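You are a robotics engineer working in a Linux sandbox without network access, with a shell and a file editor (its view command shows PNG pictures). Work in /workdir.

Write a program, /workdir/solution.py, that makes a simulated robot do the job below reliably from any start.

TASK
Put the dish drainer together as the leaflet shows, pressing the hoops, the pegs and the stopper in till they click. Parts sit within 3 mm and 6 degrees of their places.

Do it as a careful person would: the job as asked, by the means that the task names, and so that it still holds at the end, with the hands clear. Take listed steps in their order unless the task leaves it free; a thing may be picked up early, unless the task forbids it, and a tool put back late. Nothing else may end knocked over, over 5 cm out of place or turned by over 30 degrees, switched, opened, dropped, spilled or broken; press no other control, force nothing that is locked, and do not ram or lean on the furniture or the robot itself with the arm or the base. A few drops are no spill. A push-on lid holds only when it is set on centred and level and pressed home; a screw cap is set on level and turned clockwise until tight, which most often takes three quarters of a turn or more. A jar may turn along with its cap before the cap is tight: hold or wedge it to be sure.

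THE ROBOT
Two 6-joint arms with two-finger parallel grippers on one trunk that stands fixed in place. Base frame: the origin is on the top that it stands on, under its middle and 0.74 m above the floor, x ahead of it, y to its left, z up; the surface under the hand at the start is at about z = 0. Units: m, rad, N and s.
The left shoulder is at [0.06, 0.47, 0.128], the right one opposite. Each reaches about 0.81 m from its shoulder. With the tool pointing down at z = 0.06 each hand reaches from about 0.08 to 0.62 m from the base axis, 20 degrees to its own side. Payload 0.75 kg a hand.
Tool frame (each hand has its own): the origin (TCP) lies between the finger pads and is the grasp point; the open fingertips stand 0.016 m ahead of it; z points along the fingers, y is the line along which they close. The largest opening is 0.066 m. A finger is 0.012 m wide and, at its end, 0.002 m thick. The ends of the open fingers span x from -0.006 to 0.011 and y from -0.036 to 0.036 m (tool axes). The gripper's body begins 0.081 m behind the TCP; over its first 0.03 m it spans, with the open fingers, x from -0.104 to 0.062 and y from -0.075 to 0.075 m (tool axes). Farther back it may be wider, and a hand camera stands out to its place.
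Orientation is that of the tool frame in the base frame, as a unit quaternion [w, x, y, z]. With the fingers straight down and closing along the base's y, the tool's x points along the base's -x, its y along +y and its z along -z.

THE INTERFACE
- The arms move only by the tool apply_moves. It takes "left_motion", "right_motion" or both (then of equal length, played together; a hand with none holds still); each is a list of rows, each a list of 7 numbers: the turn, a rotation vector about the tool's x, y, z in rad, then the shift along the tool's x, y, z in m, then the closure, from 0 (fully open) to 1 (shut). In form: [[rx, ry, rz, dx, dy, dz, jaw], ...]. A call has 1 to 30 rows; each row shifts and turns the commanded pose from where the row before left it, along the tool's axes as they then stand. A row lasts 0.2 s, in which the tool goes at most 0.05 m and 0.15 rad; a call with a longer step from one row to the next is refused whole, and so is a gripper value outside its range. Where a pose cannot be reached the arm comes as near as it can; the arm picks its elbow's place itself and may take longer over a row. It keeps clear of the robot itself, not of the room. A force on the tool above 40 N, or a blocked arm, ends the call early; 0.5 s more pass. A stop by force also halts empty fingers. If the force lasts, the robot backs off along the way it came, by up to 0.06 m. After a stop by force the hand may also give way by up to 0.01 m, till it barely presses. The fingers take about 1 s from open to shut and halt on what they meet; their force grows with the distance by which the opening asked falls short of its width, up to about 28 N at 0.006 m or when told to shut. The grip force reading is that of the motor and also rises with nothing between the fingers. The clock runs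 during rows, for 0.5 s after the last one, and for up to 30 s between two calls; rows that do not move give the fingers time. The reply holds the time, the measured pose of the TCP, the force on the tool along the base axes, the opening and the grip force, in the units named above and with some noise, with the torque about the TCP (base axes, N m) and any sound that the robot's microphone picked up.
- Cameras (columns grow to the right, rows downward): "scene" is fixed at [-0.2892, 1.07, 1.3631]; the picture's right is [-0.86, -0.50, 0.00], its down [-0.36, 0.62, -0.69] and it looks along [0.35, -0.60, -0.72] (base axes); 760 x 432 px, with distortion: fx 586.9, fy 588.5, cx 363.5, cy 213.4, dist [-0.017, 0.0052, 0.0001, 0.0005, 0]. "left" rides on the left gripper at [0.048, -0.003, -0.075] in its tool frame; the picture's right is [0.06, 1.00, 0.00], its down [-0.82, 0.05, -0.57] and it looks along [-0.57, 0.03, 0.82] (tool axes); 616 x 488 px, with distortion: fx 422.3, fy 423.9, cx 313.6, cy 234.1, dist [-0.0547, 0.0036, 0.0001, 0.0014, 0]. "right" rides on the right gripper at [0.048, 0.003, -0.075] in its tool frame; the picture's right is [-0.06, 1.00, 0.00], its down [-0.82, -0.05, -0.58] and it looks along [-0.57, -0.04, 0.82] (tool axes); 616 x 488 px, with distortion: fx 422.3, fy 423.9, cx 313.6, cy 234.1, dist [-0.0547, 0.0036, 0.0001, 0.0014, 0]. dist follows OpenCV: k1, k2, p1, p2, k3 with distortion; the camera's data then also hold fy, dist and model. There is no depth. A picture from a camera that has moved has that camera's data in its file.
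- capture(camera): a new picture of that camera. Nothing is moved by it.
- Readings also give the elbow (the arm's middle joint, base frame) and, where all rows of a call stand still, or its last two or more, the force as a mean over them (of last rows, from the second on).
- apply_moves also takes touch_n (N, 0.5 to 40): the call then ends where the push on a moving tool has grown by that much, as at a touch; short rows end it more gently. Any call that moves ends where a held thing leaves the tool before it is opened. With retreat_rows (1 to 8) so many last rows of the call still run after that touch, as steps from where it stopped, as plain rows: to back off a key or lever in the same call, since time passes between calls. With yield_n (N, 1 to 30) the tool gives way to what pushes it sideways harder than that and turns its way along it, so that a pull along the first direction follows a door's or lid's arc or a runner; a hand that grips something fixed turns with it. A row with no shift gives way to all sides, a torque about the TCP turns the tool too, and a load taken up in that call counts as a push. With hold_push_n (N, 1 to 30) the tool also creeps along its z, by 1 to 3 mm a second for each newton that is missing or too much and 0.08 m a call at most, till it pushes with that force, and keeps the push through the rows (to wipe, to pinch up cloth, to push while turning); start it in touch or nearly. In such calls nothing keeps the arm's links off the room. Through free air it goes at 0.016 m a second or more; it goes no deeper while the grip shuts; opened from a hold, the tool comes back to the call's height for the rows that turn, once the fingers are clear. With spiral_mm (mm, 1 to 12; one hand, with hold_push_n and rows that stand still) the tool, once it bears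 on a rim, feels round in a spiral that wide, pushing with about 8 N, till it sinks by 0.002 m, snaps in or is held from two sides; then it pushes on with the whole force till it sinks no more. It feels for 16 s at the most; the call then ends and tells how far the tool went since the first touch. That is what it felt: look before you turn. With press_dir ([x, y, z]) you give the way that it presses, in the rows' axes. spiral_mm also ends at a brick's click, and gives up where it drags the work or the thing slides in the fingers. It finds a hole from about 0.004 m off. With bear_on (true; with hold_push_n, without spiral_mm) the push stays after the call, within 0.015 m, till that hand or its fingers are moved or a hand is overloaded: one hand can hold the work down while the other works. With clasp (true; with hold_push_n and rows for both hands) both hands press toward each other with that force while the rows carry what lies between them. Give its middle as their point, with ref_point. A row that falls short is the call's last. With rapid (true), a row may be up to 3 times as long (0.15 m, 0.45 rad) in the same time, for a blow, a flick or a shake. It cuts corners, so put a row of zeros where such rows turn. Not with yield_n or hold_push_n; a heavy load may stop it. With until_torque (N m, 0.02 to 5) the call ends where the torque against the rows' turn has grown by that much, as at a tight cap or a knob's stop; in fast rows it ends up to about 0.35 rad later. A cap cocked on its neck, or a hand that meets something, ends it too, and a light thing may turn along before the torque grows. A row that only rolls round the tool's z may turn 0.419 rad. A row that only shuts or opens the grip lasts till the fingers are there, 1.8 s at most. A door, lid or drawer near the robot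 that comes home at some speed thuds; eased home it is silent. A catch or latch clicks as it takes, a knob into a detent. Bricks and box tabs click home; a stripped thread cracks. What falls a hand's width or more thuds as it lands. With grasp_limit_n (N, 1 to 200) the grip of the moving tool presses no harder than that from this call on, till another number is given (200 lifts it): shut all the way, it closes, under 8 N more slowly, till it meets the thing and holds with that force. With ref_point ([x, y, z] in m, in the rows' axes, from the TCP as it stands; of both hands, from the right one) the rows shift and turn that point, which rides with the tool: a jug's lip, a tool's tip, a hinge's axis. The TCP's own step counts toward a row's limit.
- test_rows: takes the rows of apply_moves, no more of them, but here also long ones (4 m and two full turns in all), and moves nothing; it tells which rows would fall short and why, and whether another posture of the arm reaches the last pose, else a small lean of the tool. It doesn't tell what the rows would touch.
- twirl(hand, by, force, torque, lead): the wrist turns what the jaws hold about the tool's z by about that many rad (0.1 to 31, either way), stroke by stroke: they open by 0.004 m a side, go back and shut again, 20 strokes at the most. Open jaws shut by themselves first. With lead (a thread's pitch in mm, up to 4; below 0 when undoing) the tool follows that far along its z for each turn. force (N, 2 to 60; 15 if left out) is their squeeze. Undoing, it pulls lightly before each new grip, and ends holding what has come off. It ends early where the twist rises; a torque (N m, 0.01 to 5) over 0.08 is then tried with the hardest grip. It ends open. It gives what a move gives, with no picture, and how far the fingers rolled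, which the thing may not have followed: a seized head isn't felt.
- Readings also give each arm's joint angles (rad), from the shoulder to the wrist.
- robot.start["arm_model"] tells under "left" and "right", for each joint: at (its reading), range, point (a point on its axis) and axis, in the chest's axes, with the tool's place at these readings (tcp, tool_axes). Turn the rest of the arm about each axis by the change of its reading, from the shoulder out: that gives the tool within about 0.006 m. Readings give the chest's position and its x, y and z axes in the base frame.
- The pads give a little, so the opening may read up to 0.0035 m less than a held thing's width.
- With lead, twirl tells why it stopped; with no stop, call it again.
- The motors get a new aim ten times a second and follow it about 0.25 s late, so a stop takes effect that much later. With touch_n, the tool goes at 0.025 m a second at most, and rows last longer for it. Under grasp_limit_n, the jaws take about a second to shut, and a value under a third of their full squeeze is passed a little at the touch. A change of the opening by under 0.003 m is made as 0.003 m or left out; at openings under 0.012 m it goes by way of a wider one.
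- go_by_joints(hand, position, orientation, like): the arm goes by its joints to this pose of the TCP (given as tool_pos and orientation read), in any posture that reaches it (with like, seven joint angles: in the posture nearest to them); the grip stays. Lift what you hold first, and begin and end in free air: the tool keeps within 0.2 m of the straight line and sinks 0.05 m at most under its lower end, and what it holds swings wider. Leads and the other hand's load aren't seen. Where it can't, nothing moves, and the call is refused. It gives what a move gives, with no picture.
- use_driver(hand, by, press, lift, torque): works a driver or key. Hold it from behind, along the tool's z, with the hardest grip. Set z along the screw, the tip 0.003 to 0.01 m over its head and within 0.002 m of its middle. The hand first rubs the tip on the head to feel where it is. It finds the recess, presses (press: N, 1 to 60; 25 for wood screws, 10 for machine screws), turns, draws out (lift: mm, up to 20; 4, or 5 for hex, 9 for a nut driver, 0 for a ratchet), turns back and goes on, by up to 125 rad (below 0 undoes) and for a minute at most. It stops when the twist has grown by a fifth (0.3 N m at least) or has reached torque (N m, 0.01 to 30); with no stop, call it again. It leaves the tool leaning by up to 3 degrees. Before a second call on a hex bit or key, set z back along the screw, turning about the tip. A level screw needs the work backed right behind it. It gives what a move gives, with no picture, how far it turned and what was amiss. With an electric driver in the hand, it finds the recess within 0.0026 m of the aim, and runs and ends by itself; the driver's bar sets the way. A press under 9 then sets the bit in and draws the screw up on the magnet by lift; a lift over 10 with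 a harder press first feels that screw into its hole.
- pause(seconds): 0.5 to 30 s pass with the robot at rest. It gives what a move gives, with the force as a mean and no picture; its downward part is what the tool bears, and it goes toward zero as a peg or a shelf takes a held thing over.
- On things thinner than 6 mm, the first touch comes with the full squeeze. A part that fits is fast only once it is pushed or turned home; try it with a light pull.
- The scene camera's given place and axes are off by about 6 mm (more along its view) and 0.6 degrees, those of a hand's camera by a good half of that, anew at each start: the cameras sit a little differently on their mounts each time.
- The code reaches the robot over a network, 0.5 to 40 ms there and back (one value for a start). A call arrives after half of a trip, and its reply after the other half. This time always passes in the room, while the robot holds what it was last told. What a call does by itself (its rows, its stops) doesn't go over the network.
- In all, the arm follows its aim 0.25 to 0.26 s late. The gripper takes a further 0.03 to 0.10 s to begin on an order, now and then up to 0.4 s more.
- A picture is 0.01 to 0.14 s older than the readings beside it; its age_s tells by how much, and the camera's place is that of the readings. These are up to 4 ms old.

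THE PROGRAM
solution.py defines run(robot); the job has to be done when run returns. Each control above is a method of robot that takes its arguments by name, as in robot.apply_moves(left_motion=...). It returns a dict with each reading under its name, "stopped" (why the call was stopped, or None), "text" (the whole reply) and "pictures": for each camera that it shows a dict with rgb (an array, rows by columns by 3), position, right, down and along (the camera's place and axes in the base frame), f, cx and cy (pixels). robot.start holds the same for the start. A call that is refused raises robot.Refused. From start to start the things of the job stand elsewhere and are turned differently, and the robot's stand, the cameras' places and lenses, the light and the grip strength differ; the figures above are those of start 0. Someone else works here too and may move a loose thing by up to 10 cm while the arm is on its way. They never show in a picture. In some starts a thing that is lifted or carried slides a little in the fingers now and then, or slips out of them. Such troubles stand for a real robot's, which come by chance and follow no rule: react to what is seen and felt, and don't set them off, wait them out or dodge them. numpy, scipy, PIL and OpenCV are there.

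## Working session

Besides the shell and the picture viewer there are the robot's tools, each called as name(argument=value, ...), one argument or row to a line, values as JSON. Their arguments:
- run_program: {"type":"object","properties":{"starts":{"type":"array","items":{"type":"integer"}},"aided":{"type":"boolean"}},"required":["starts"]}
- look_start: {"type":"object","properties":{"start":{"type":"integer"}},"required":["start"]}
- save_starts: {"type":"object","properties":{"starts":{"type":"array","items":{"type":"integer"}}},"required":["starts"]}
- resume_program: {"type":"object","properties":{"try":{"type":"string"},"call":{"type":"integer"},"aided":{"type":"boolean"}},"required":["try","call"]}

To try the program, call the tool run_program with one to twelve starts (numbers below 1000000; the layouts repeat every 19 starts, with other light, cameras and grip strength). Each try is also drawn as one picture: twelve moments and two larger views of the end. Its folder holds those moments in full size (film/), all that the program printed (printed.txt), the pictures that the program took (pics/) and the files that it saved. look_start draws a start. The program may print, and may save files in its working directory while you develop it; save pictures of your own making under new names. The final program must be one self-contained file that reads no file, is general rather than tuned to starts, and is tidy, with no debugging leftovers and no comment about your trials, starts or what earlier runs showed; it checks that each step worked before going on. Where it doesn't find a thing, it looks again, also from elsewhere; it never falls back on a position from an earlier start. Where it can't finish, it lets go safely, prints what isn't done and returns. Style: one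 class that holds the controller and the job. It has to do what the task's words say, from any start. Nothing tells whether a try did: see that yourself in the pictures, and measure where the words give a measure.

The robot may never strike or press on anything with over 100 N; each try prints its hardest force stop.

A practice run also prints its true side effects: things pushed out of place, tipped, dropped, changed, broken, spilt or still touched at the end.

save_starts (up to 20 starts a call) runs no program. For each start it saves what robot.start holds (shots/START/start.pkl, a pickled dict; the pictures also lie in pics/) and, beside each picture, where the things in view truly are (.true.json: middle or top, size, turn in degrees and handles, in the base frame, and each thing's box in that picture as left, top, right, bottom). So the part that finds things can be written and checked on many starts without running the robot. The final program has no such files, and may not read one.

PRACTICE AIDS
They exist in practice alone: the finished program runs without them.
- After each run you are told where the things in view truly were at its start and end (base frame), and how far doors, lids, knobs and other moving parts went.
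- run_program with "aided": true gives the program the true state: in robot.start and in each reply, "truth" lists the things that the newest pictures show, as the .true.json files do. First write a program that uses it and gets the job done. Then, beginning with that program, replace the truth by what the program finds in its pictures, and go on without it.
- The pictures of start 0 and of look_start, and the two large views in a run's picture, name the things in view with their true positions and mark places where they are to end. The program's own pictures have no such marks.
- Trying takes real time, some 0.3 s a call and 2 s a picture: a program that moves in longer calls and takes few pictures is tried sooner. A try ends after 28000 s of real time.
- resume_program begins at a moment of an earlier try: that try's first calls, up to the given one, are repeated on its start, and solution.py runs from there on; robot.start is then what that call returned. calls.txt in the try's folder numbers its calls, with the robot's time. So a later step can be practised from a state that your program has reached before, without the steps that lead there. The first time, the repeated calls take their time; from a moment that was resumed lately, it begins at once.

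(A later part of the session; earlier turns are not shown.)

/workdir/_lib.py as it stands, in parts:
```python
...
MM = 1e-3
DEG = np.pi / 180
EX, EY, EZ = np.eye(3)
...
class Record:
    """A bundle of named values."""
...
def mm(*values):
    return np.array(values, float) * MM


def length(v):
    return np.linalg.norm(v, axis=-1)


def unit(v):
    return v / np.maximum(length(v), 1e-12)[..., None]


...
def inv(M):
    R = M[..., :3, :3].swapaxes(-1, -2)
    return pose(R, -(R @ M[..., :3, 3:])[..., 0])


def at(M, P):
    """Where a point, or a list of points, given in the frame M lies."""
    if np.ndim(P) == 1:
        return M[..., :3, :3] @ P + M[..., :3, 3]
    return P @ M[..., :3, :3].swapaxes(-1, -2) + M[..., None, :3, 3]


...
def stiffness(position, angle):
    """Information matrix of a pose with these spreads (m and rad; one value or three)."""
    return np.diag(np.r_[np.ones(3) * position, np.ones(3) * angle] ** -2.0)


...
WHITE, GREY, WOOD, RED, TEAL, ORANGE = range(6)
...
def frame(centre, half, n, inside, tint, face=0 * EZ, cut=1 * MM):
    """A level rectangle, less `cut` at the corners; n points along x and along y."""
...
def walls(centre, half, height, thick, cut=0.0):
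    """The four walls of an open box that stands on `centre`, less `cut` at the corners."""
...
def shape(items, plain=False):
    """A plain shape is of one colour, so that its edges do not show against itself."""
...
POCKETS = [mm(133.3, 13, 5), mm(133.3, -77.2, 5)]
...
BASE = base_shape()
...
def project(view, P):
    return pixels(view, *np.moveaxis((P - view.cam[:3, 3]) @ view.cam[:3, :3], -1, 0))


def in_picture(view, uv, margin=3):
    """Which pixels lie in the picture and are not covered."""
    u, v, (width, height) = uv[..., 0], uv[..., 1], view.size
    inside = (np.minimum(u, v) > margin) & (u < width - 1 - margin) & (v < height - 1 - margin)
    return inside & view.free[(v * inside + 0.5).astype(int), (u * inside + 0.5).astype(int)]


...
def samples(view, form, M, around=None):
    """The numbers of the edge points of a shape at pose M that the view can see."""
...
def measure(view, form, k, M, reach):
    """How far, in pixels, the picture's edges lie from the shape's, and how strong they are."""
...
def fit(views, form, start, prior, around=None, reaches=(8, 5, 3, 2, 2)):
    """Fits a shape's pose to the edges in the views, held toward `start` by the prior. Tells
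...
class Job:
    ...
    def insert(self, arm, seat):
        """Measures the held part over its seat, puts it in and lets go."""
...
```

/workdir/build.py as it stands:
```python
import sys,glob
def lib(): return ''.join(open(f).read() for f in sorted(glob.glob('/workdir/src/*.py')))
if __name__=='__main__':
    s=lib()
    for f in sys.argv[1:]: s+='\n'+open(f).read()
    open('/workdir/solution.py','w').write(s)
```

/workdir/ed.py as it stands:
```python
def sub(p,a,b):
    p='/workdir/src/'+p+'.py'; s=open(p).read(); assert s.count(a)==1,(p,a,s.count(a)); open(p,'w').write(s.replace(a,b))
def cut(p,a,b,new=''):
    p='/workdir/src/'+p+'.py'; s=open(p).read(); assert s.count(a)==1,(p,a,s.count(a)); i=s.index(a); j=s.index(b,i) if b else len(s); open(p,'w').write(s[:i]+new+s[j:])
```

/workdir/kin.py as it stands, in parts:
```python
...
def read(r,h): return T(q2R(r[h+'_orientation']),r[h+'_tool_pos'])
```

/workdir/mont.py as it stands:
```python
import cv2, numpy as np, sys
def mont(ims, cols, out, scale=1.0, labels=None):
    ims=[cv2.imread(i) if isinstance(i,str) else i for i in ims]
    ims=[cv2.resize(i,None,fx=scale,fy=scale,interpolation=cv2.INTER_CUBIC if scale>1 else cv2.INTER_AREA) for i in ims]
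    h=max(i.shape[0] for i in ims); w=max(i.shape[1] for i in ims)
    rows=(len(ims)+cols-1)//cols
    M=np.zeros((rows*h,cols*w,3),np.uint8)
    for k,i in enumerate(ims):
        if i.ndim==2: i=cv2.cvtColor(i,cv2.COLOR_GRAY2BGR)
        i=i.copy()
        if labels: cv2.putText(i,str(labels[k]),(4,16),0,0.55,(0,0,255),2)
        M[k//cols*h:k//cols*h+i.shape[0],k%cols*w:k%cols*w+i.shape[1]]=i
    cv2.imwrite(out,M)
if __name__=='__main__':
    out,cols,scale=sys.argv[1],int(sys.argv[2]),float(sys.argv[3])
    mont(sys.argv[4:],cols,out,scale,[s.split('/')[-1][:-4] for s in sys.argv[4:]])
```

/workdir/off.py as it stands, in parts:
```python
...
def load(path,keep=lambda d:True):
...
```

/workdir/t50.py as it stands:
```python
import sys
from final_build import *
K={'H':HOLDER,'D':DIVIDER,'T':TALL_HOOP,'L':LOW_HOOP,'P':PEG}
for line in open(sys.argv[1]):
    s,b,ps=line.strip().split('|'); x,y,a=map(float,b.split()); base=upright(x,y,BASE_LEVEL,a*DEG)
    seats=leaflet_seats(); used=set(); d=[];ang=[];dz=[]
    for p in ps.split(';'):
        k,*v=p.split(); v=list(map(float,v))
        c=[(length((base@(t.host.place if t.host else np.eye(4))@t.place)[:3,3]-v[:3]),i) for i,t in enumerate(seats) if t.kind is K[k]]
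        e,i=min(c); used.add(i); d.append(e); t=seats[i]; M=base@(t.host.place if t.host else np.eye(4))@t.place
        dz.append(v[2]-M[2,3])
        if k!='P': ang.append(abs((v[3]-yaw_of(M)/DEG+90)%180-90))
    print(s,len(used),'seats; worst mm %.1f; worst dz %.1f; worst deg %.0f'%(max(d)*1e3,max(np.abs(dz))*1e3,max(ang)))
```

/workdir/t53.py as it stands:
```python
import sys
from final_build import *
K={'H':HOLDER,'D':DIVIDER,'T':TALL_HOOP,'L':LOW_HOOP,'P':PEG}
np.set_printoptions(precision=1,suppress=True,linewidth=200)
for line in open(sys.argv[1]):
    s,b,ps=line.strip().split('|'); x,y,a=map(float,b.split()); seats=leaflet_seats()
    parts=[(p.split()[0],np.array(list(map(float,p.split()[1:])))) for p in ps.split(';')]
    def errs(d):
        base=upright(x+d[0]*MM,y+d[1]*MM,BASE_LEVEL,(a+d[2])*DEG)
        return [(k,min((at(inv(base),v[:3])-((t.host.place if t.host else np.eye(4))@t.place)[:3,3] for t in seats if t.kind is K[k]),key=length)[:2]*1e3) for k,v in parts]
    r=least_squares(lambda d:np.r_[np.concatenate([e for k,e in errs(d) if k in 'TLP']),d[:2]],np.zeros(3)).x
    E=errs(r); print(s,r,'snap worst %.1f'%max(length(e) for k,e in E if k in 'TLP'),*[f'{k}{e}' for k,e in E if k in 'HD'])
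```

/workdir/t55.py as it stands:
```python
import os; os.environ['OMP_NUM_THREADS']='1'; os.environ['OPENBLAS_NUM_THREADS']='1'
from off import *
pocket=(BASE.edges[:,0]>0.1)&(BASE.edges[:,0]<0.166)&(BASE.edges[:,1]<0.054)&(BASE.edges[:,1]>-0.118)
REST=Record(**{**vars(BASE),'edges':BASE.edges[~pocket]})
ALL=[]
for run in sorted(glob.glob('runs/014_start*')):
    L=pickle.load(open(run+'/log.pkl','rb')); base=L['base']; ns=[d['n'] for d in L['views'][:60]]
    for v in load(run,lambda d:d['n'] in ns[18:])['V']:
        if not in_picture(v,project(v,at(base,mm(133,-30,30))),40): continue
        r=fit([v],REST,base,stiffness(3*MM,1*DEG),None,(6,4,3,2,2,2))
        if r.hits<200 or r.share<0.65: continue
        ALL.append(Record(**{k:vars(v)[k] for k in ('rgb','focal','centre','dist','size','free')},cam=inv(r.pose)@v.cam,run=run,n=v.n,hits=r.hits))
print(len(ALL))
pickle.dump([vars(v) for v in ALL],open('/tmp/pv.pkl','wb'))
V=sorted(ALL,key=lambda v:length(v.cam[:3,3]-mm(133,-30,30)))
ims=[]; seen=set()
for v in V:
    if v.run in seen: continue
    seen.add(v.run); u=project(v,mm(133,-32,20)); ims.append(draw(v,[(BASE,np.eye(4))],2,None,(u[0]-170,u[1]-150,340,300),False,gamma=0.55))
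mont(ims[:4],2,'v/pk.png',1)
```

View /workdir/v/pk.png

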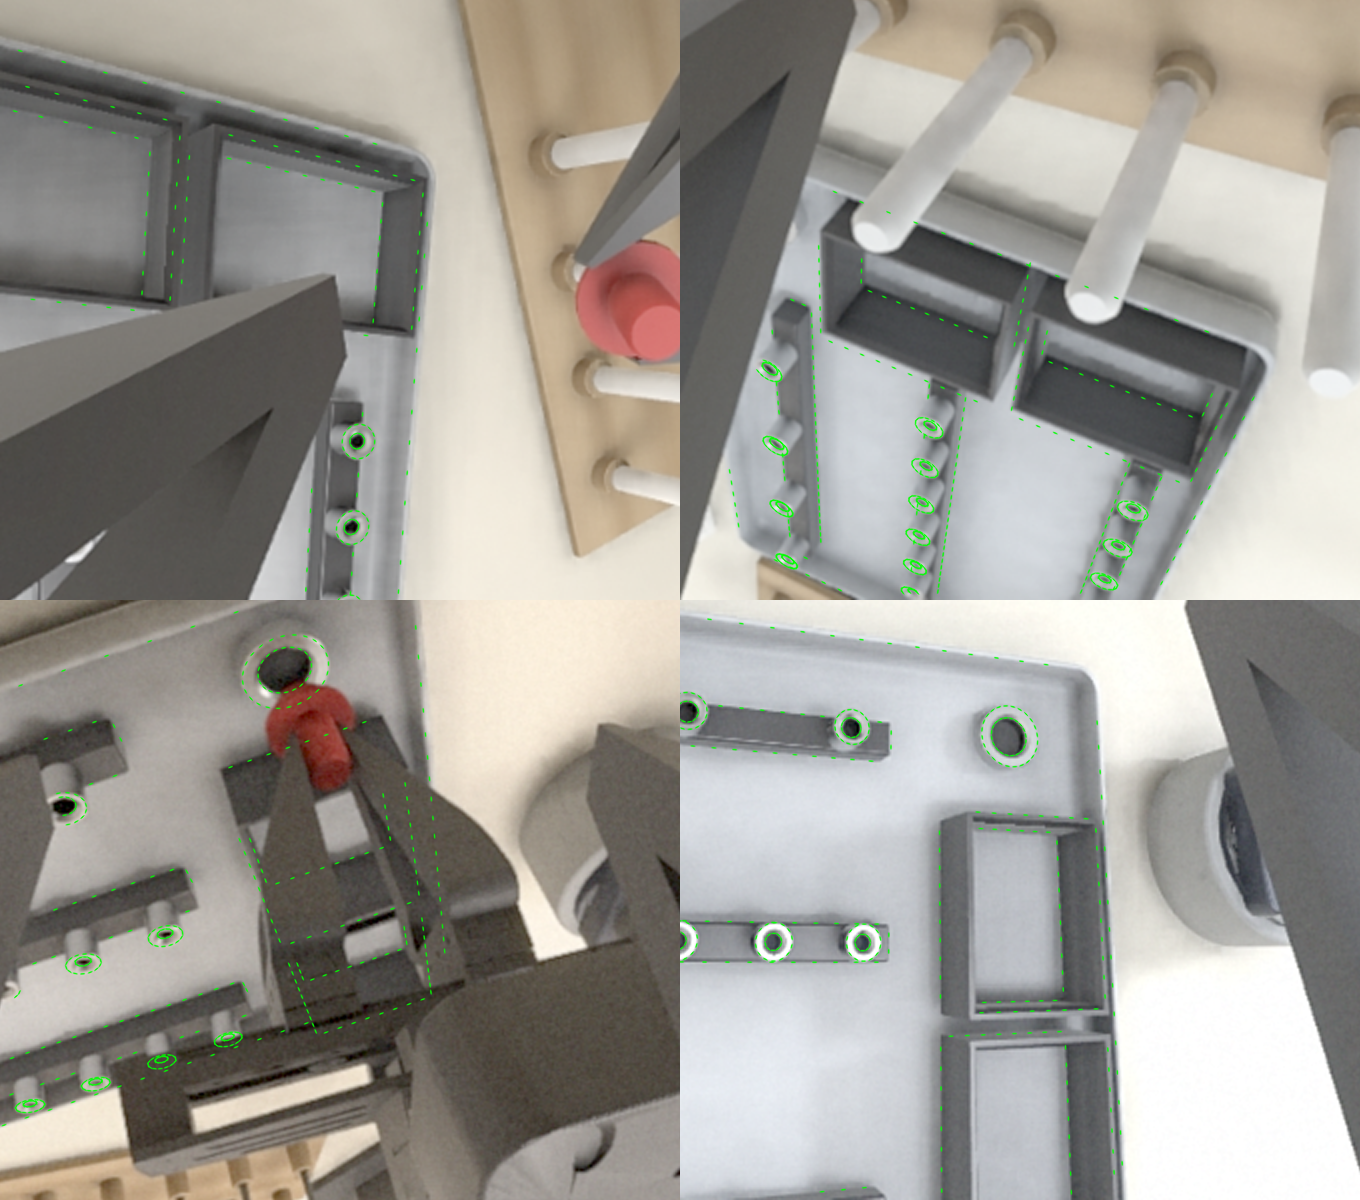

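```bash
cd /workdir && sed -i 's/ns\[18:\]/ns[2:]/; s/r.hits<200 or r.share<0.65/r.hits<170 or r.share<0.6/; s/\[:60\]/[:45]/' t55.py && python3 t55.py && cat > t56.py <<'E'
import os; os.environ['OMP_NUM_THREADS']='1'; os.environ['OPENBLAS_NUM_THREADS']='1'
from off import *
V=[Record(**d) for d in pickle.load(open('/tmp/pv.pkl','rb'))]
# evidence maps: for each wall, mean |gradient| across a line at (offset, height)
offs=np.arange(-8,8.01,.2); zs=np.arange(-2,44.01,.4); tiles=[]
for v in V:
    g=cv2.GaussianBlur(np.log(v.rgb.astype(np.float32).mean(2)+8),(0,0),0.7); v.gx=cv2.Sobel(g,cv2.CV_32F,1,0)/8; v.gy=cv2.Sobel(g,cv2.CV_32F,0,1)/8
for P in POCKETS:
  for k,side in itertools.product((0,1),(-1,1)):
    half=mm(30.9,39.5); out=side*np.eye(3)[k]; al=np.eye(3)[1-k]; t=np.linspace(-1,1,9)*(half[1-k]-10*MM)
    G=P*(1,1,0)+out*(half[k]+offs[None,:,None,None]*MM)+EZ*zs[:,None,None,None]*MM+al*t[None,None,:,None]
    S=np.zeros(G.shape[:2]); N=np.zeros(G.shape[:2])
    for v in V:
        uv=project(v,G); tt=unit(project(v,G+1e-4*al)-uv); ok=in_picture(v,uv).all(2)
        m=uv.reshape(len(zs),-1,2).astype(np.float32)
        gx,gy=(cv2.remap(a,m,None,cv2.INTER_CUBIC).reshape(G.shape[:3]) for a in (v.gx,v.gy))
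        S+=ok*np.abs(np.median(gx*tt[...,1]-gy*tt[...,0],2)); N+=ok
    S/=np.maximum(N,1)
    from scipy.ndimage import maximum_filter
    pk=[(round(S[i,j],3),round(float((P[k]*1e3+side*(half[k]*1e3+offs[j]))),1),round(float(zs[i]),1)) for i,j in zip(*np.nonzero(S==maximum_filter(S,(9,9))))]
    print('xy'[k],side,[(float(a),b,c) for a,b,c in sorted(pk,reverse=True)[:4]])
    im=cv2.resize(np.clip(S[::-1]/S.max()*255,0,255).astype(np.uint8),None,fx=2,fy=4); tiles.append(cv2.applyColorMap(im,cv2.COLORMAP_TURBO))
cv2.imwrite('v/pk2.png',np.hstack(tiles))
E
python3 t56.py
```

```text
69
x -1 [(0.21, 105.2, 34.0), (0.208, 103.2, 4.4), (0.206, 103.2, 34.4), (0.181, 105.8, 2.4)]
x 1 [(0.234, 163.2, 4.4), (0.231, 164.8, 35.2), (0.228, 167.2, 34.0), (0.176, 163.0, 31.2)]
y -1 [(0.398, -29.3, 34.4), (0.28, -27.3, 32.4), (0.217, -31.3, 29.2), (0.213, -33.5, 30.4)]
y 1 [(0.214, 49.1, 31.2), (0.204, 51.1, 34.8), (0.191, 53.1, 34.0), (0.18, 48.9, 4.8)]
x -1 [(0.251, 105.2, 33.6), (0.198, 107.0, 32.0), (0.188, 103.2, 35.2), (0.181, 102.0, 5.6)]
x 1 [(0.248, 163.0, 4.4), (0.22, 167.0, 34.0), (0.206, 164.4, 35.6), (0.176, 163.0, 31.2)]
y -1 [(0.292, -119.1, 33.6), (0.289, -116.7, 34.8), (0.22, -124.7, 27.6), (0.215, -122.3, 30.4)]
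y 1 [(0.392, -36.5, 34.0), (0.358, -29.7, 34.4), (0.217, -31.3, 29.2), (0.213, -33.5, 30.4)]
```

View /workdir/v/pk2.png

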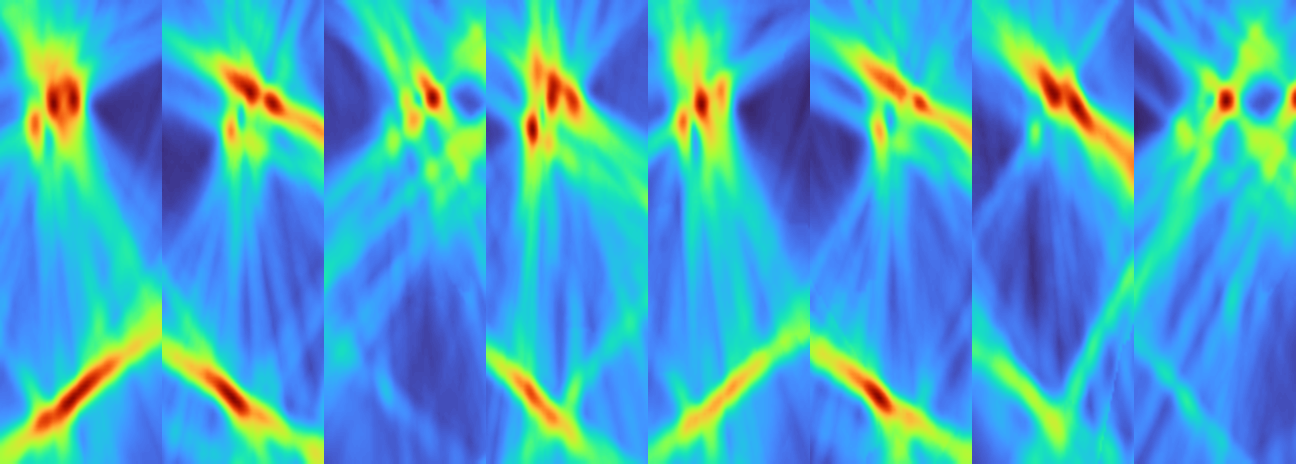

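```bash
cd /workdir && mkdir -p old/c11 && cp src/*.py old/c11/ && cp solution.py old/c11/solution_run015.py && sed -n 455,476p solution.py && grep -n "\.play\|\.depth\|POCKET" src/*.py | cut -c1-170 && sed -n '/    def height_over/,/    def attempt/p' solution.py | head -175
```

```text
        k = k[~hidden(form, eye, P[k], -0.5 * MM)]
    return k, P[k], out[k]


# ------------------------------------------------------------------ the kit
# The base's frame: x along its rails toward the pockets, y toward the pegs, z up; its origin
# lies BASE_LEVEL over the table. A part's frame lies in its middle, with z up when it is seated.

BASE_LEVEL = 2 * MM
PEG_SOCKETS = [mm(-145 + 66 * i, 85, 31.7) for i in range(4)]
HOOP_SOCKETS = [mm(-150 + 35 * i, -50, 30.7) for i in range(7)]
DRAIN = mm(135, 93, 13.3)
POCKETS = [mm(133.3, 13, 5), mm(133.3, -77.2, 5)]
POCKET_TOP = 36 * MM
BASE_HALF = mm(180, 130)


def socket(top, foot, radius, bore, n):
    return (tube(np.r_[top[:2], foot], top - mm(0, 0, 2), radius)
            + ring(top, radius, n + 4, 1, GREY) + ring(top - mm(0, 0, 1.3), bore, n, -1, GREY))


src/c_parts.py:11:POCKETS = [mm(133.3, 13, 5), mm(133.3, -77.2, 5)]
src/c_parts.py:12:POCKET_TOP = 36 * MM
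src/c_parts.py:33:    for floor in POCKETS:
src/c_parts.py:34:        items += walls(floor, mm(30.9, 39.5), POCKET_TOP - floor[2], 2 * MM)
src/c_plus.py:167:    holders = [seat(HOLDER, floor + mm(0, 0, 31), 31, 0.8, False) for floor in POCKETS]
src/h_hands.py:27:        costs = self.holding_costs(arm, part, held, openings, seat.depth + HOVER)
src/h_hands.py:251:                hover = self.tool_over(arm, seat, seat.depth + HOVER)
src/i_seat.py:64:        self.line_up(arm, self.tool_over(arm, seat, seat.depth), feet, seat.play)
src/i_seat.py:65:        if not self.dip(arm, foot, bottom + seat.depth - 3.5 * MM):
src/i_seat.py:104:            self.lift(arm, seat.depth + HOVER - self.height_over(seat, part))
src/i_seat.py:178:        way_in = placed(seated @ shift(np.outer((0, HOVER + seat.depth), EZ)), seat.kind.balls)
    def height_over(self, seat, part):
        """How high the part's feet are over their places."""
        foot = part.kind.feet.mean(0)
        return at(inv(self.seat_pose(seat)) @ part.pose, foot)[2] - foot[2]

    def line_up(self, arm, M, points, within):
        """Hovers so that the shoulder alone will lower the points to where pose M has them."""
        swing = jacobian(arm.root, arm.q, at(M, points.mean(0)))[:3, 1]
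        swing /= swing[2]
        hover = shift(5 * MM * swing) @ M
        self.line(arm, hover, 0.003)
        shear = np.eye(3) - np.outer(swing - EZ, EZ)
        self.trim(arm, hover, points, shear / np.array([[within], [within], [3 * MM]]), 12)

    def dip(self, arm, point, level):
        """Lowers a point of the tool by the shoulder alone, and tells whether it got down to
        `level` without meeting anything."""
        spot = at(arm.tool, point)
        start, lever = arm.q[1], -jacobian(arm.root, arm.q, spot)[2, 1]
        for beyond in mm(-4, 0, 3, 6, 9):
            turn = max(start + (spot[2] - level + beyond) / lever - arm.q[1], 1 * MM / lever)
            q = arm.q + turn * SHOULDER_LIFT
            self.follow(arm, np.linspace(arm.q, q, 4)[2:] if beyond < 0 else [q], 0)
            if at(arm.tool, point)[2] < level:
                return True
            if self.push_of(arm) > TOUCH + 3:
                break
        return False

    def press(self, arm, seat, point, most, lowest):
        """Presses a point of the tool down, harder and harder till a click or up to the force
        `most`, while the other joints hold their angles. Tells whether that force was reached."""
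        start, lags = arm.q, self.lags(arm, arm.q)
        give = -COMPLIANCE * jacobian(arm.root, start, at(arm.tool, point))[2]
        rest = start - arm.offsets - np.where(SHOULDER_LIFT, lags[0], lags.mean(0))
        for step in range(1, 26):
            rest -= 0.5 * (arm.q - start) * (1 - SHOULDER_LIFT)
            aim = rest + give * np.where(SHOULDER_LIFT, 2.2 * step, max(self.push_of(arm) - 2, 0))
            clicked = seat.home
            try:
                self.send(arm, [aim, aim])
            except Setback:
                firm, arm.stopped = True, False
                break
            force = self.reply[arm.hand + "_wrist_force"]
            firm = force[2] > most or length(force) > 35
            if clicked or firm or seat.home and force[2] > 24 or at(arm.tool, point)[2] < lowest:
                break
        self.relax(arm)
        return firm

    def lower_into(self, arm, seat):
        """Lets the held part down into its seat, and tells whether it got to the bottom."""
        part, self.pressed, seat.home, seat.presses_left = arm.held, seat, False, FIRM_PRESSES
        feet = at(part.in_hand, part.kind.feet)
        foot, bottom = feet.mean(0), at(self.seat_pose(seat), part.kind.feet.mean(0))[2]
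        self.line_up(arm, self.tool_over(arm, seat, seat.depth), feet, seat.play)
        if not self.dip(arm, foot, bottom + seat.depth - 3.5 * MM):
            return False
        for height in np.arange(self.height_over(seat, part) - 8 * MM, -7 * MM, -8 * MM):
            self.line(arm, self.tool_over(arm, seat, max(height, 1 * MM)), 0.003, learning=0.2)
            if self.push_of(arm) > TOUCH + 3:
                break
        if self.height_over(seat, part) > 9 * MM:
            return False
        self.press(arm, seat, foot, 21 if seat.clicks else TOUCH, bottom - 1.5 * MM)
        if not seat.clicks:
            seat.home = self.height_over(seat, part) < 2.5 * MM
        return seat.home or seat.clicks and self.height_over(seat, part) < 5 * MM

    def views_over(self, arm, seat):
        """The other hand's views of the part that is held over a seat, with the camera placed by
        the base or by the holder that is to take the part."""
        M, watcher = self.tool_over(arm, seat, 0), arm.other
        ways = solve_joints(arm.root, np.array([M, M @ shift(-STAND_OFF * EZ)]))
        views = self.observe_on_base(watcher, arm.held, self.balls_of(arm, ways).reshape(-1, 4))
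        if not seat.host:
            return views
        host = seat.host.part
        self.accept(host, self.locate(host, views, watcher, (1.5 * MM, 0.7 * DEG)))
        around, prior = self.surroundings(watcher, [host]), stiffness(0.5 * MM, 0.1 * DEG)
        return [self.anchor(view, host.kind.form, host.pose, around, prior, 25) for view in views]

    def insert(self, arm, seat):
        """Measures the held part over its seat, puts it in and lets go."""
        part = arm.held
        for _ in range(5):
            if not self.measure_held(arm, self.views_over(arm, seat)):
                raise Setback(f"the {part.kind.name} has shifted in the fingers")
            if self.lower_into(arm, seat):
                seat.part, part.seat = part, seat
                part.pose = self.seat_pose(seat) @ shift(max(self.height_over(seat, part), 0) * EZ)
                self.draw_back(arm, part.width + JAW_ROOM)
                return
            self.lift(arm, seat.depth + HOVER - self.height_over(seat, part))
        raise Setback(f"the {part.kind.name} does not go into its seat", part.pose[:3, 3])

    def press_home(self, seat):
        """Presses on a part with the tips of the shut fingers till it clicks. One that stays
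        silent under several firm presses was home already."""
        part, self.pressed = seat.part, seat
        for top in at(part.pose, np.tile(part.kind.tops, (3, 1)))[:4]:
            tools = shift(top) @ FINGERTIPS
            tilts = np.arccos(-tools[:, 2, 2].clip(-1, 1))
            costs = np.array([self.holding_costs(arm, part, tools[None], 0 * tilts, HOVER)[0]
                              + 0.5 * joint_distance(solve_joints(arm.root, tools), arm.q)
                              for arm in self.arms]) + (tilts / (35 * DEG)) ** 2
            if np.isinf(costs.min()):
                continue
            side, best = np.unravel_index(costs.argmin(), costs.shape)
            arm, M = self.arms[side], tools[best]
            tip = at(inv(M), top)
            self.set_jaws(arm, 0)
            self.travel(arm, solve_joints(arm.root, shift(0.016 * EZ) @ M))
            self.line_up(arm, M, tip[None], 1 * MM)
            seat.presses_left -= self.press(arm, seat, tip, 32, top[2] - 7 * MM)
            self.lift(arm, 0.03)
            if seat.home or seat.presses_left <= 0:
                seat.home = True
                return
        raise Setback(f"the {part.kind.name} does not click")

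    def sits(self, seat, arm, views):
        """Whether the views show the seat's part in its place, or None if they do not show it."""
        part = seat.part
        if seat.host:
            host = seat.host.part
            self.accept(host, self.locate(host, views, arm, (1 * MM, 0.5 * DEG)))
        part.pose = self.seat_pose(seat)
        if not self.accept(part, self.locate(part, views, arm, (1.5 * MM, 2 * DEG))):
            return None
        return not differ(part.pose, self.seat_pose(seat), (2.7 if seat.home else 6) * MM, 5 * DEG)

    def check(self, seat, watcher):
        """Makes sure by eye that a part sits in its place; a click will do where it does not
        show. One that no press will bring there counts as loose again."""
        part = seat.part
        verdict = watcher and self.sits(seat, watcher, self.on_base(watcher, [self.look(watcher)]))
        if not verdict:
            arm = self.free_arm_at(part.pose[:3, 3])
            verdict = self.sits(seat, arm, self.observe_on_base(arm, part))
        seated = self.seat_pose(seat)
        if seat.clicks and seat.home and (verdict or verdict is None):
            part.pose = seated
        elif not verdict:
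            near = verdict is not None and not differ(part.pose, seated, 8 * MM, 6 * DEG)
            seat.home = False
            if not (near and seat.clicks and seat.presses_left > 0):
                seat.part = part.seat = None
                if near:
                    raise Setback(f"the {part.kind.name} has to be set in anew")
                raise self.missed(part, "does not sit in its place")

    # -------------------------------------------------------------- the job as a whole

    def fetch(self, seat):
        """Brings a part over the seat, the one that lies in its way if there is one, and gives
        the arm that holds it."""
        for arm in self.arms:
            if arm.held:
                return self.bring(arm, seat, self.prospects(arm.held, seat))
        free = self.loose(seat.kind)
        if not free:
            raise DeadEnd(f"no {seat.kind.name} is to be seen")
        seated = self.seat_pose(seat)
        nearest = min(free, key=lambda part: length(part.pose[:3, 3] - seated[:3, 3]))
        way_in = placed(seated @ shift(np.outer((0, HOVER + seat.depth), EZ)), seat.kind.balls)
        if solid_gaps(gather([(seat.kind.form, nearest.pose)]), way_in).min() < 0:
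            free = [nearest]
        prospects = self.prospects(nearest, seat)
        choice = self.best_pick([(part, part.kind.grips) for part in free], prospects)
        return self.bring(self.pick(*choice or self.makeshift_pick(free)), seat, prospects)

    def fill(self, seat):
        """Gets a part into the seat and home, and makes sure of it."""
```

```bash
cd /workdir && cat > /tmp/e1.py <<'E'
from ed import *
sub('c_parts','''POCKETS = [mm(133.3, 13, 5), mm(133.3, -77.2, 5)]
POCKET_TOP = 36 * MM
''','''POCKETS = [mm(135, 12, 4.5), mm(135, -78, 4.5)]
''')
sub('c_parts','''        items += walls(floor, mm(30.9, 39.5), POCKET_TOP - floor[2], 2 * MM)
        items += frame(floor + mm(0, 0, 31), mm(30.9, 39.5), (8, 10), -1, GREY, EZ)
        items += frame(floor + mm(0, 0, 0.2), mm(30.9, 39.5), (8, 10), -1, GREY, -EZ)
        items += frame(floor + mm(0, 0, 0.2), mm(28.9, 37.5), (8, 10), 1, GREY)
''','''        items += walls(floor, mm(32, 41), 30 * MM, 3.5 * MM)
        items += frame(floor + mm(0, 0, 29.8), mm(32, 41.1), (8, 10), -1, GREY, EZ)
        items += frame(floor, mm(32, 41.1), (8, 10), -1, GREY, -EZ)
        items += frame(floor, mm(28, 37), (8, 10), 1, GREY)
''')
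sub('c_plus','floor + mm(0, 0, 31), 31, 0.8','floor + mm(0, 0, 30), 30, 0.8')
E
python3 -c "import sys; sys.path.insert(0,'.'); exec(open('/tmp/e1.py').read())" && python3 final.py | head -1 && python3 t53.py /tmp/ends.txt && python3 t50.py /tmp/ends.txt && cat > t57.py <<'E'
import os; os.environ['OMP_NUM_THREADS']='1'; os.environ['OPENBLAS_NUM_THREADS']='1'
from off import *
import importlib.util
sp=importlib.util.spec_from_file_location('o','old/c11/solution_run015.py'); O=importlib.util.module_from_spec(sp); sp.loader.exec_module(O)
V=[Record(**d) for d in pickle.load(open('/tmp/pv.pkl','rb'))]
R=[]
for v in V:
    v.smooth=cv2.GaussianBlur(v.rgb.astype(np.float32),(0,0),0.7)
    a,b=(fit([v],B,np.eye(4),stiffness(3*MM,1*DEG),None,(5,3,2,2)) for B in (O.BASE,BASE))
    P=mm(135,-33,34); R.append([a.hits,b.hits,a.share,b.share,length(at(a.pose,P)-P)*1e3,length(at(b.pose,P)-P)*1e3])
    v.cam=inv(b.pose)@v.cam
print('hits old/new, share old/new, pull old/new',np.mean(R,0))
# residual per straight edge group
E=BASE.edges; key={}
for i,e in enumerate(E):
    t=np.abs(e[3:6]); 
    if t.max()>0.9999:
        k=t.argmax(); key.setdefault(('yx'[k],round(e[1-k]*1e3,1),round(e[2]*1e3,1)),[]).append(i)
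acc={k:[] for k in key}
for v in V:
    k=samples(v,BASE,np.eye(4)); o,s,J=measure(v,BASE,k,np.eye(4),3)
    for name,ix in key.items():
        m=np.isin(k,ix)&(s>3)
        if m.any(): acc[name].append(np.c_[o[m],J[m][:,'xy'.index(name[0])],J[m][:,2]])
for name,a in acc.items():
    if not a: continue
    a=np.vstack(a)
    if len(a)<100: continue
    r=least_squares(lambda d:a[:,1:]@d*1e-3-a[:,0],np.zeros(2),loss='cauchy',f_scale=.5)
    print(name[0],float(name[1]),float(name[2]),len(a),'med px %.2f'%np.median(a[:,0]),'shift',r.x)
E
python3 t57.py
```

```text
2390 lines
40 [ 0.1 -0.1 -0.1] snap worst 0.6 H[-0.8 -0.4] D[-0.8 -0.4] H[-0.2  0.6] D[-0.2  0.6]
41 [-0.4  0.3 -0.2] snap worst 0.7 H[-0.5  1.2] D[-0.6 -0.6] H[-0.6  0.4] D[-0.5  1.2]
42 [0.3 0.3 0.1] snap worst 0.7 H[-0.2  0.5] D[-0.2  0.5] H[-0.7  0.3] D[0.3 0.4]
43 [-0.4 -0.1 -0.3] snap worst 0.4 H[-1.3  0.5] D[-1.3  0.5] H[ 0.7 -0.5] D[ 0.7 -0.5]
44 [-0.5 -0.4  0.4] snap worst 0.6 H[-0.7 -0.6] D[-0.1  0.1] H[-0.1  0.1] D[-1.7 -0.7]
45 [-0.3  0.2  0.1] snap worst 0.6 H[-0.5  0.5] D[-0.1  1.4] H[-0.1  1.4] D[-0.5  0.5]
46 [-0.1 -0.5 -0.2] snap worst 0.5 H[-1.3  1. ] D[-2.3  1.3] H[-1.3  1.2] D[-1.3  1. ]
47 [ 0.5 -0.4  0.4] snap worst 0.7 H[-1.2  0.3] D[-1.7  0.3] H[-0.7  0.3] D[-1.2  0.3]
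48 [-0.   0.2 -0.4] snap worst 0.6 H[ 0.4 -0.5] D[0.3 0. ] H[0.3 0. ] D[ 0.4 -0.5]
49 [ 0.3  0.  -0.4] snap worst 0.6 H[-0.6  0.5] D[-0.6  0.5] H[-0.1  1.2] D[-0.1  1.2]
40 15 seats; worst mm 1.4; worst dz 1.3; worst deg 2
41 15 seats; worst mm 1.7; worst dz 1.3; worst deg 0
42 15 seats; worst mm 1.5; worst dz 1.3; worst deg 0
43 15 seats; worst mm 1.8; worst dz 1.3; worst deg 1
44 15 seats; worst mm 1.8; worst dz 1.3; worst deg 1
45 15 seats; worst mm 1.9; worst dz 1.3; worst deg 1
46 15 seats; worst mm 2.0; worst dz 1.3; worst deg 0
47 15 seats; worst mm 2.2; worst dz 1.3; worst deg 1
48 15 seats; worst mm 2.0; worst dz 1.3; worst deg 0
49 15 seats; worst mm 2.2; worst dz 1.3; worst deg 1
hits old/new, share old/new, pull old/new [410.45 423.38   0.79   0.82   0.28   0.24]
y 92.4 16.8 696 med px 0.21 shift [-0.23  0.59]
y 77.6 16.8 274 med px 0.06 shift [0.08 0.37]
y 92.4 5.2 232 med px -0.15 shift [-0.39 -0.6 ]
y 77.6 5.2 930 med px 0.03 shift [ 0.44 -0.55]
x 75.0 16.8 102 med px 0.16 shift [-0.13  0.62]
y 7.4 16.8 373 med px 0.21 shift [-0.14  0.45]
y -7.4 16.8 465 med px 0.10 shift [0.09 0.38]
x 75.0 5.2 123 med px -0.22 shift [-0.48 -0.63]
y 7.4 5.2 638 med px -0.17 shift [-0.41 -0.54]
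y -7.4 5.2 613 med px -0.04 shift [ 0.17 -0.18]
y -92.6 16.8 279 med px 0.08 shift [-0.04  0.21]
y -107.4 16.8 333 med px 0.09 shift [0.12 0.35]
y -92.6 5.2 644 med px 0.04 shift [-0.12 -0.2 ]
y -107.4 5.2 388 med px -0.18 shift [ 0.14 -0.04]
y 6.9 30.7 283 med px 0.14 shift [-0.13 -0.68]
y -6.9 30.7 288 med px 0.33 shift [ 0.25 -0.38]
y 3.1 29.4 331 med px -0.03 shift [-0. -0.]
y -3.1 29.4 325 med px -0.09 shift [0.11 0.25]
y -93.1 30.7 225 med px 0.08 shift [-0.12 -0.35]
y -106.9 30.7 239 med px 0.01 shift [0.   0.02]
y -96.9 29.4 249 med px -0.02 shift [-0.03  0.14]
y -103.1 29.4 247 med px -0.01 shift [-0.07 -0.15]
x 167.0 34.3 740 med px -0.13 shift [-0.12  0.03]
x 103.0 34.3 534 med px -0.08 shift [-0.   -0.18]
y 53.1 34.3 247 med px -0.11 shift [-0.06 -0.05]
y -29.1 34.3 236 med px -2.52 shift [ 2.19 -0.2 ]
x 167.0 4.5 141 med px -0.06 shift [-1.14 -3.35]
x 103.0 4.5 697 med px 0.03 shift [-0.02 -0.03]
y 53.1 4.5 102 med px -0.15 shift [-0.77 -1.  ]
x 163.0 4.5 665 med px 0.00 shift [-0.04  0.05]
x 107.0 4.5 343 med px 0.07 shift [-0.22 -0.68]
y 49.0 4.5 219 med px -0.01 shift [-0.03  0.05]
y -25.0 4.5 125 med px 0.04 shift [-0.04 -0.2 ]
y -36.9 34.3 125 med px -2.49 shift [-2.02 -0.32]
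y -119.1 34.3 225 med px -0.21 shift [-0.22 -0.42]
y -41.0 4.5 150 med px -0.01 shift [ 0.24 -0.35]
y -115.0 4.5 174 med px 0.21 shift [0.56 0.3 ]
x 177.4 22.0 651 med px 0.03 shift [0.01 0.27]
x -177.4 22.0 290 med px -0.10 shift [-0.05 -0.48]
y 127.3 22.0 883 med px -0.13 shift [ 0.07 -0.56]
y -127.3 22.0 763 med px 0.25 shift [-0.22 -0.16]
```

```bash
cd /workdir && cat > /tmp/e1.py <<'E'
from ed import *
sub('c_parts','''        items += frame(floor + mm(0, 0, 29.8), mm(32, 41.1), (8, 10), -1, GREY, EZ)
''','')
sub('c_parts','''        items += frame(floor, mm(28, 37), (8, 10), 1, GREY)
''','''        items += frame(floor, mm(28, 37), (8, 10), 1, GREY)
    items += frame(np.mean(POCKETS, 0) + mm(0, 0, 29.8), mm(32, 86.1), (8, 20), -1, GREY, EZ)
''')
E
python3 -c "import sys; sys.path.insert(0,'.'); exec(open('/tmp/e1.py').read())" && python3 t57.py | grep -E "hits|34.3" && timeout 400 python3 t8.py 11 2>&1 | tail -12 | cut -c1-200; python3 final.py | head -1 && cp final_build.py solution.py && diff old/c11/solution_run015.py solution.py
```

```text
hits old/new, share old/new, pull old/new [410.45 422.81   0.79   0.84   0.28   0.24]
x 167.0 34.3 731 med px -0.12 shift [-0.1  0. ]
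x 103.0 34.3 532 med px -0.09 shift [-0.   -0.19]
y 53.1 34.3 248 med px -0.11 shift [-0.05 -0.06]
y -119.1 34.3 224 med px -0.21 shift [-0.23 -0.42]
273 pick tall hoop left 0.28 w12 at [ 0.   1.5 57. ] tilt 0 
299 pick tall hoop left 0.27 w12 at [ 0.   1.5 57. ] tilt 0 
324 fingertips left 0.0 [0.34 0.15 0.14]
328 fingertips left 0.0 [0.36 0.15 0.14]
331 fingertips left 0.0 [0.32 0.16 0.14]
334 fingertips left 0.0 [0.34 0.15 0.14]
337 pick holder right 0.02 w54 at [ 0.  -1.5 28. ] tilt 0 
363 pick holder right 0.02 w54 at [ 0.   1.5 28. ] tilt 0 
389 pick divider right 0.28 w8 at [-0.15  0.   52.22] tilt 15 
423 pick divider right 0.24 w8 at [-1.5  0.  52. ] tilt 0 
The drainer is put together.
464 92.54600715637207 143
2390 lines
467,468c467
< POCKETS = [mm(133.3, 13, 5), mm(133.3, -77.2, 5)]
< POCKET_TOP = 36 * MM
---
> POCKETS = [mm(135, 12, 4.5), mm(135, -78, 4.5)]
490,493c489,492
<         items += walls(floor, mm(30.9, 39.5), POCKET_TOP - floor[2], 2 * MM)
<         items += frame(floor + mm(0, 0, 31), mm(30.9, 39.5), (8, 10), -1, GREY, EZ)
<         items += frame(floor + mm(0, 0, 0.2), mm(30.9, 39.5), (8, 10), -1, GREY, -EZ)
<         items += frame(floor + mm(0, 0, 0.2), mm(28.9, 37.5), (8, 10), 1, GREY)
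---
>         items += walls(floor, mm(32, 41), 30 * MM, 3.5 * MM)
>         items += frame(floor, mm(32, 41.1), (8, 10), -1, GREY, -EZ)
>         items += frame(floor, mm(28, 37), (8, 10), 1, GREY)
>     items += frame(np.mean(POCKETS, 0) + mm(0, 0, 29.8), mm(32, 86.1), (8, 20), -1, GREY, EZ)
767c766
<     holders = [seat(HOLDER, floor + mm(0, 0, 31), 31, 0.8, False) for floor in POCKETS]
---
>     holders = [seat(HOLDER, floor + mm(0, 0, 30), 30, 0.8, False) for floor in POCKETS]
```

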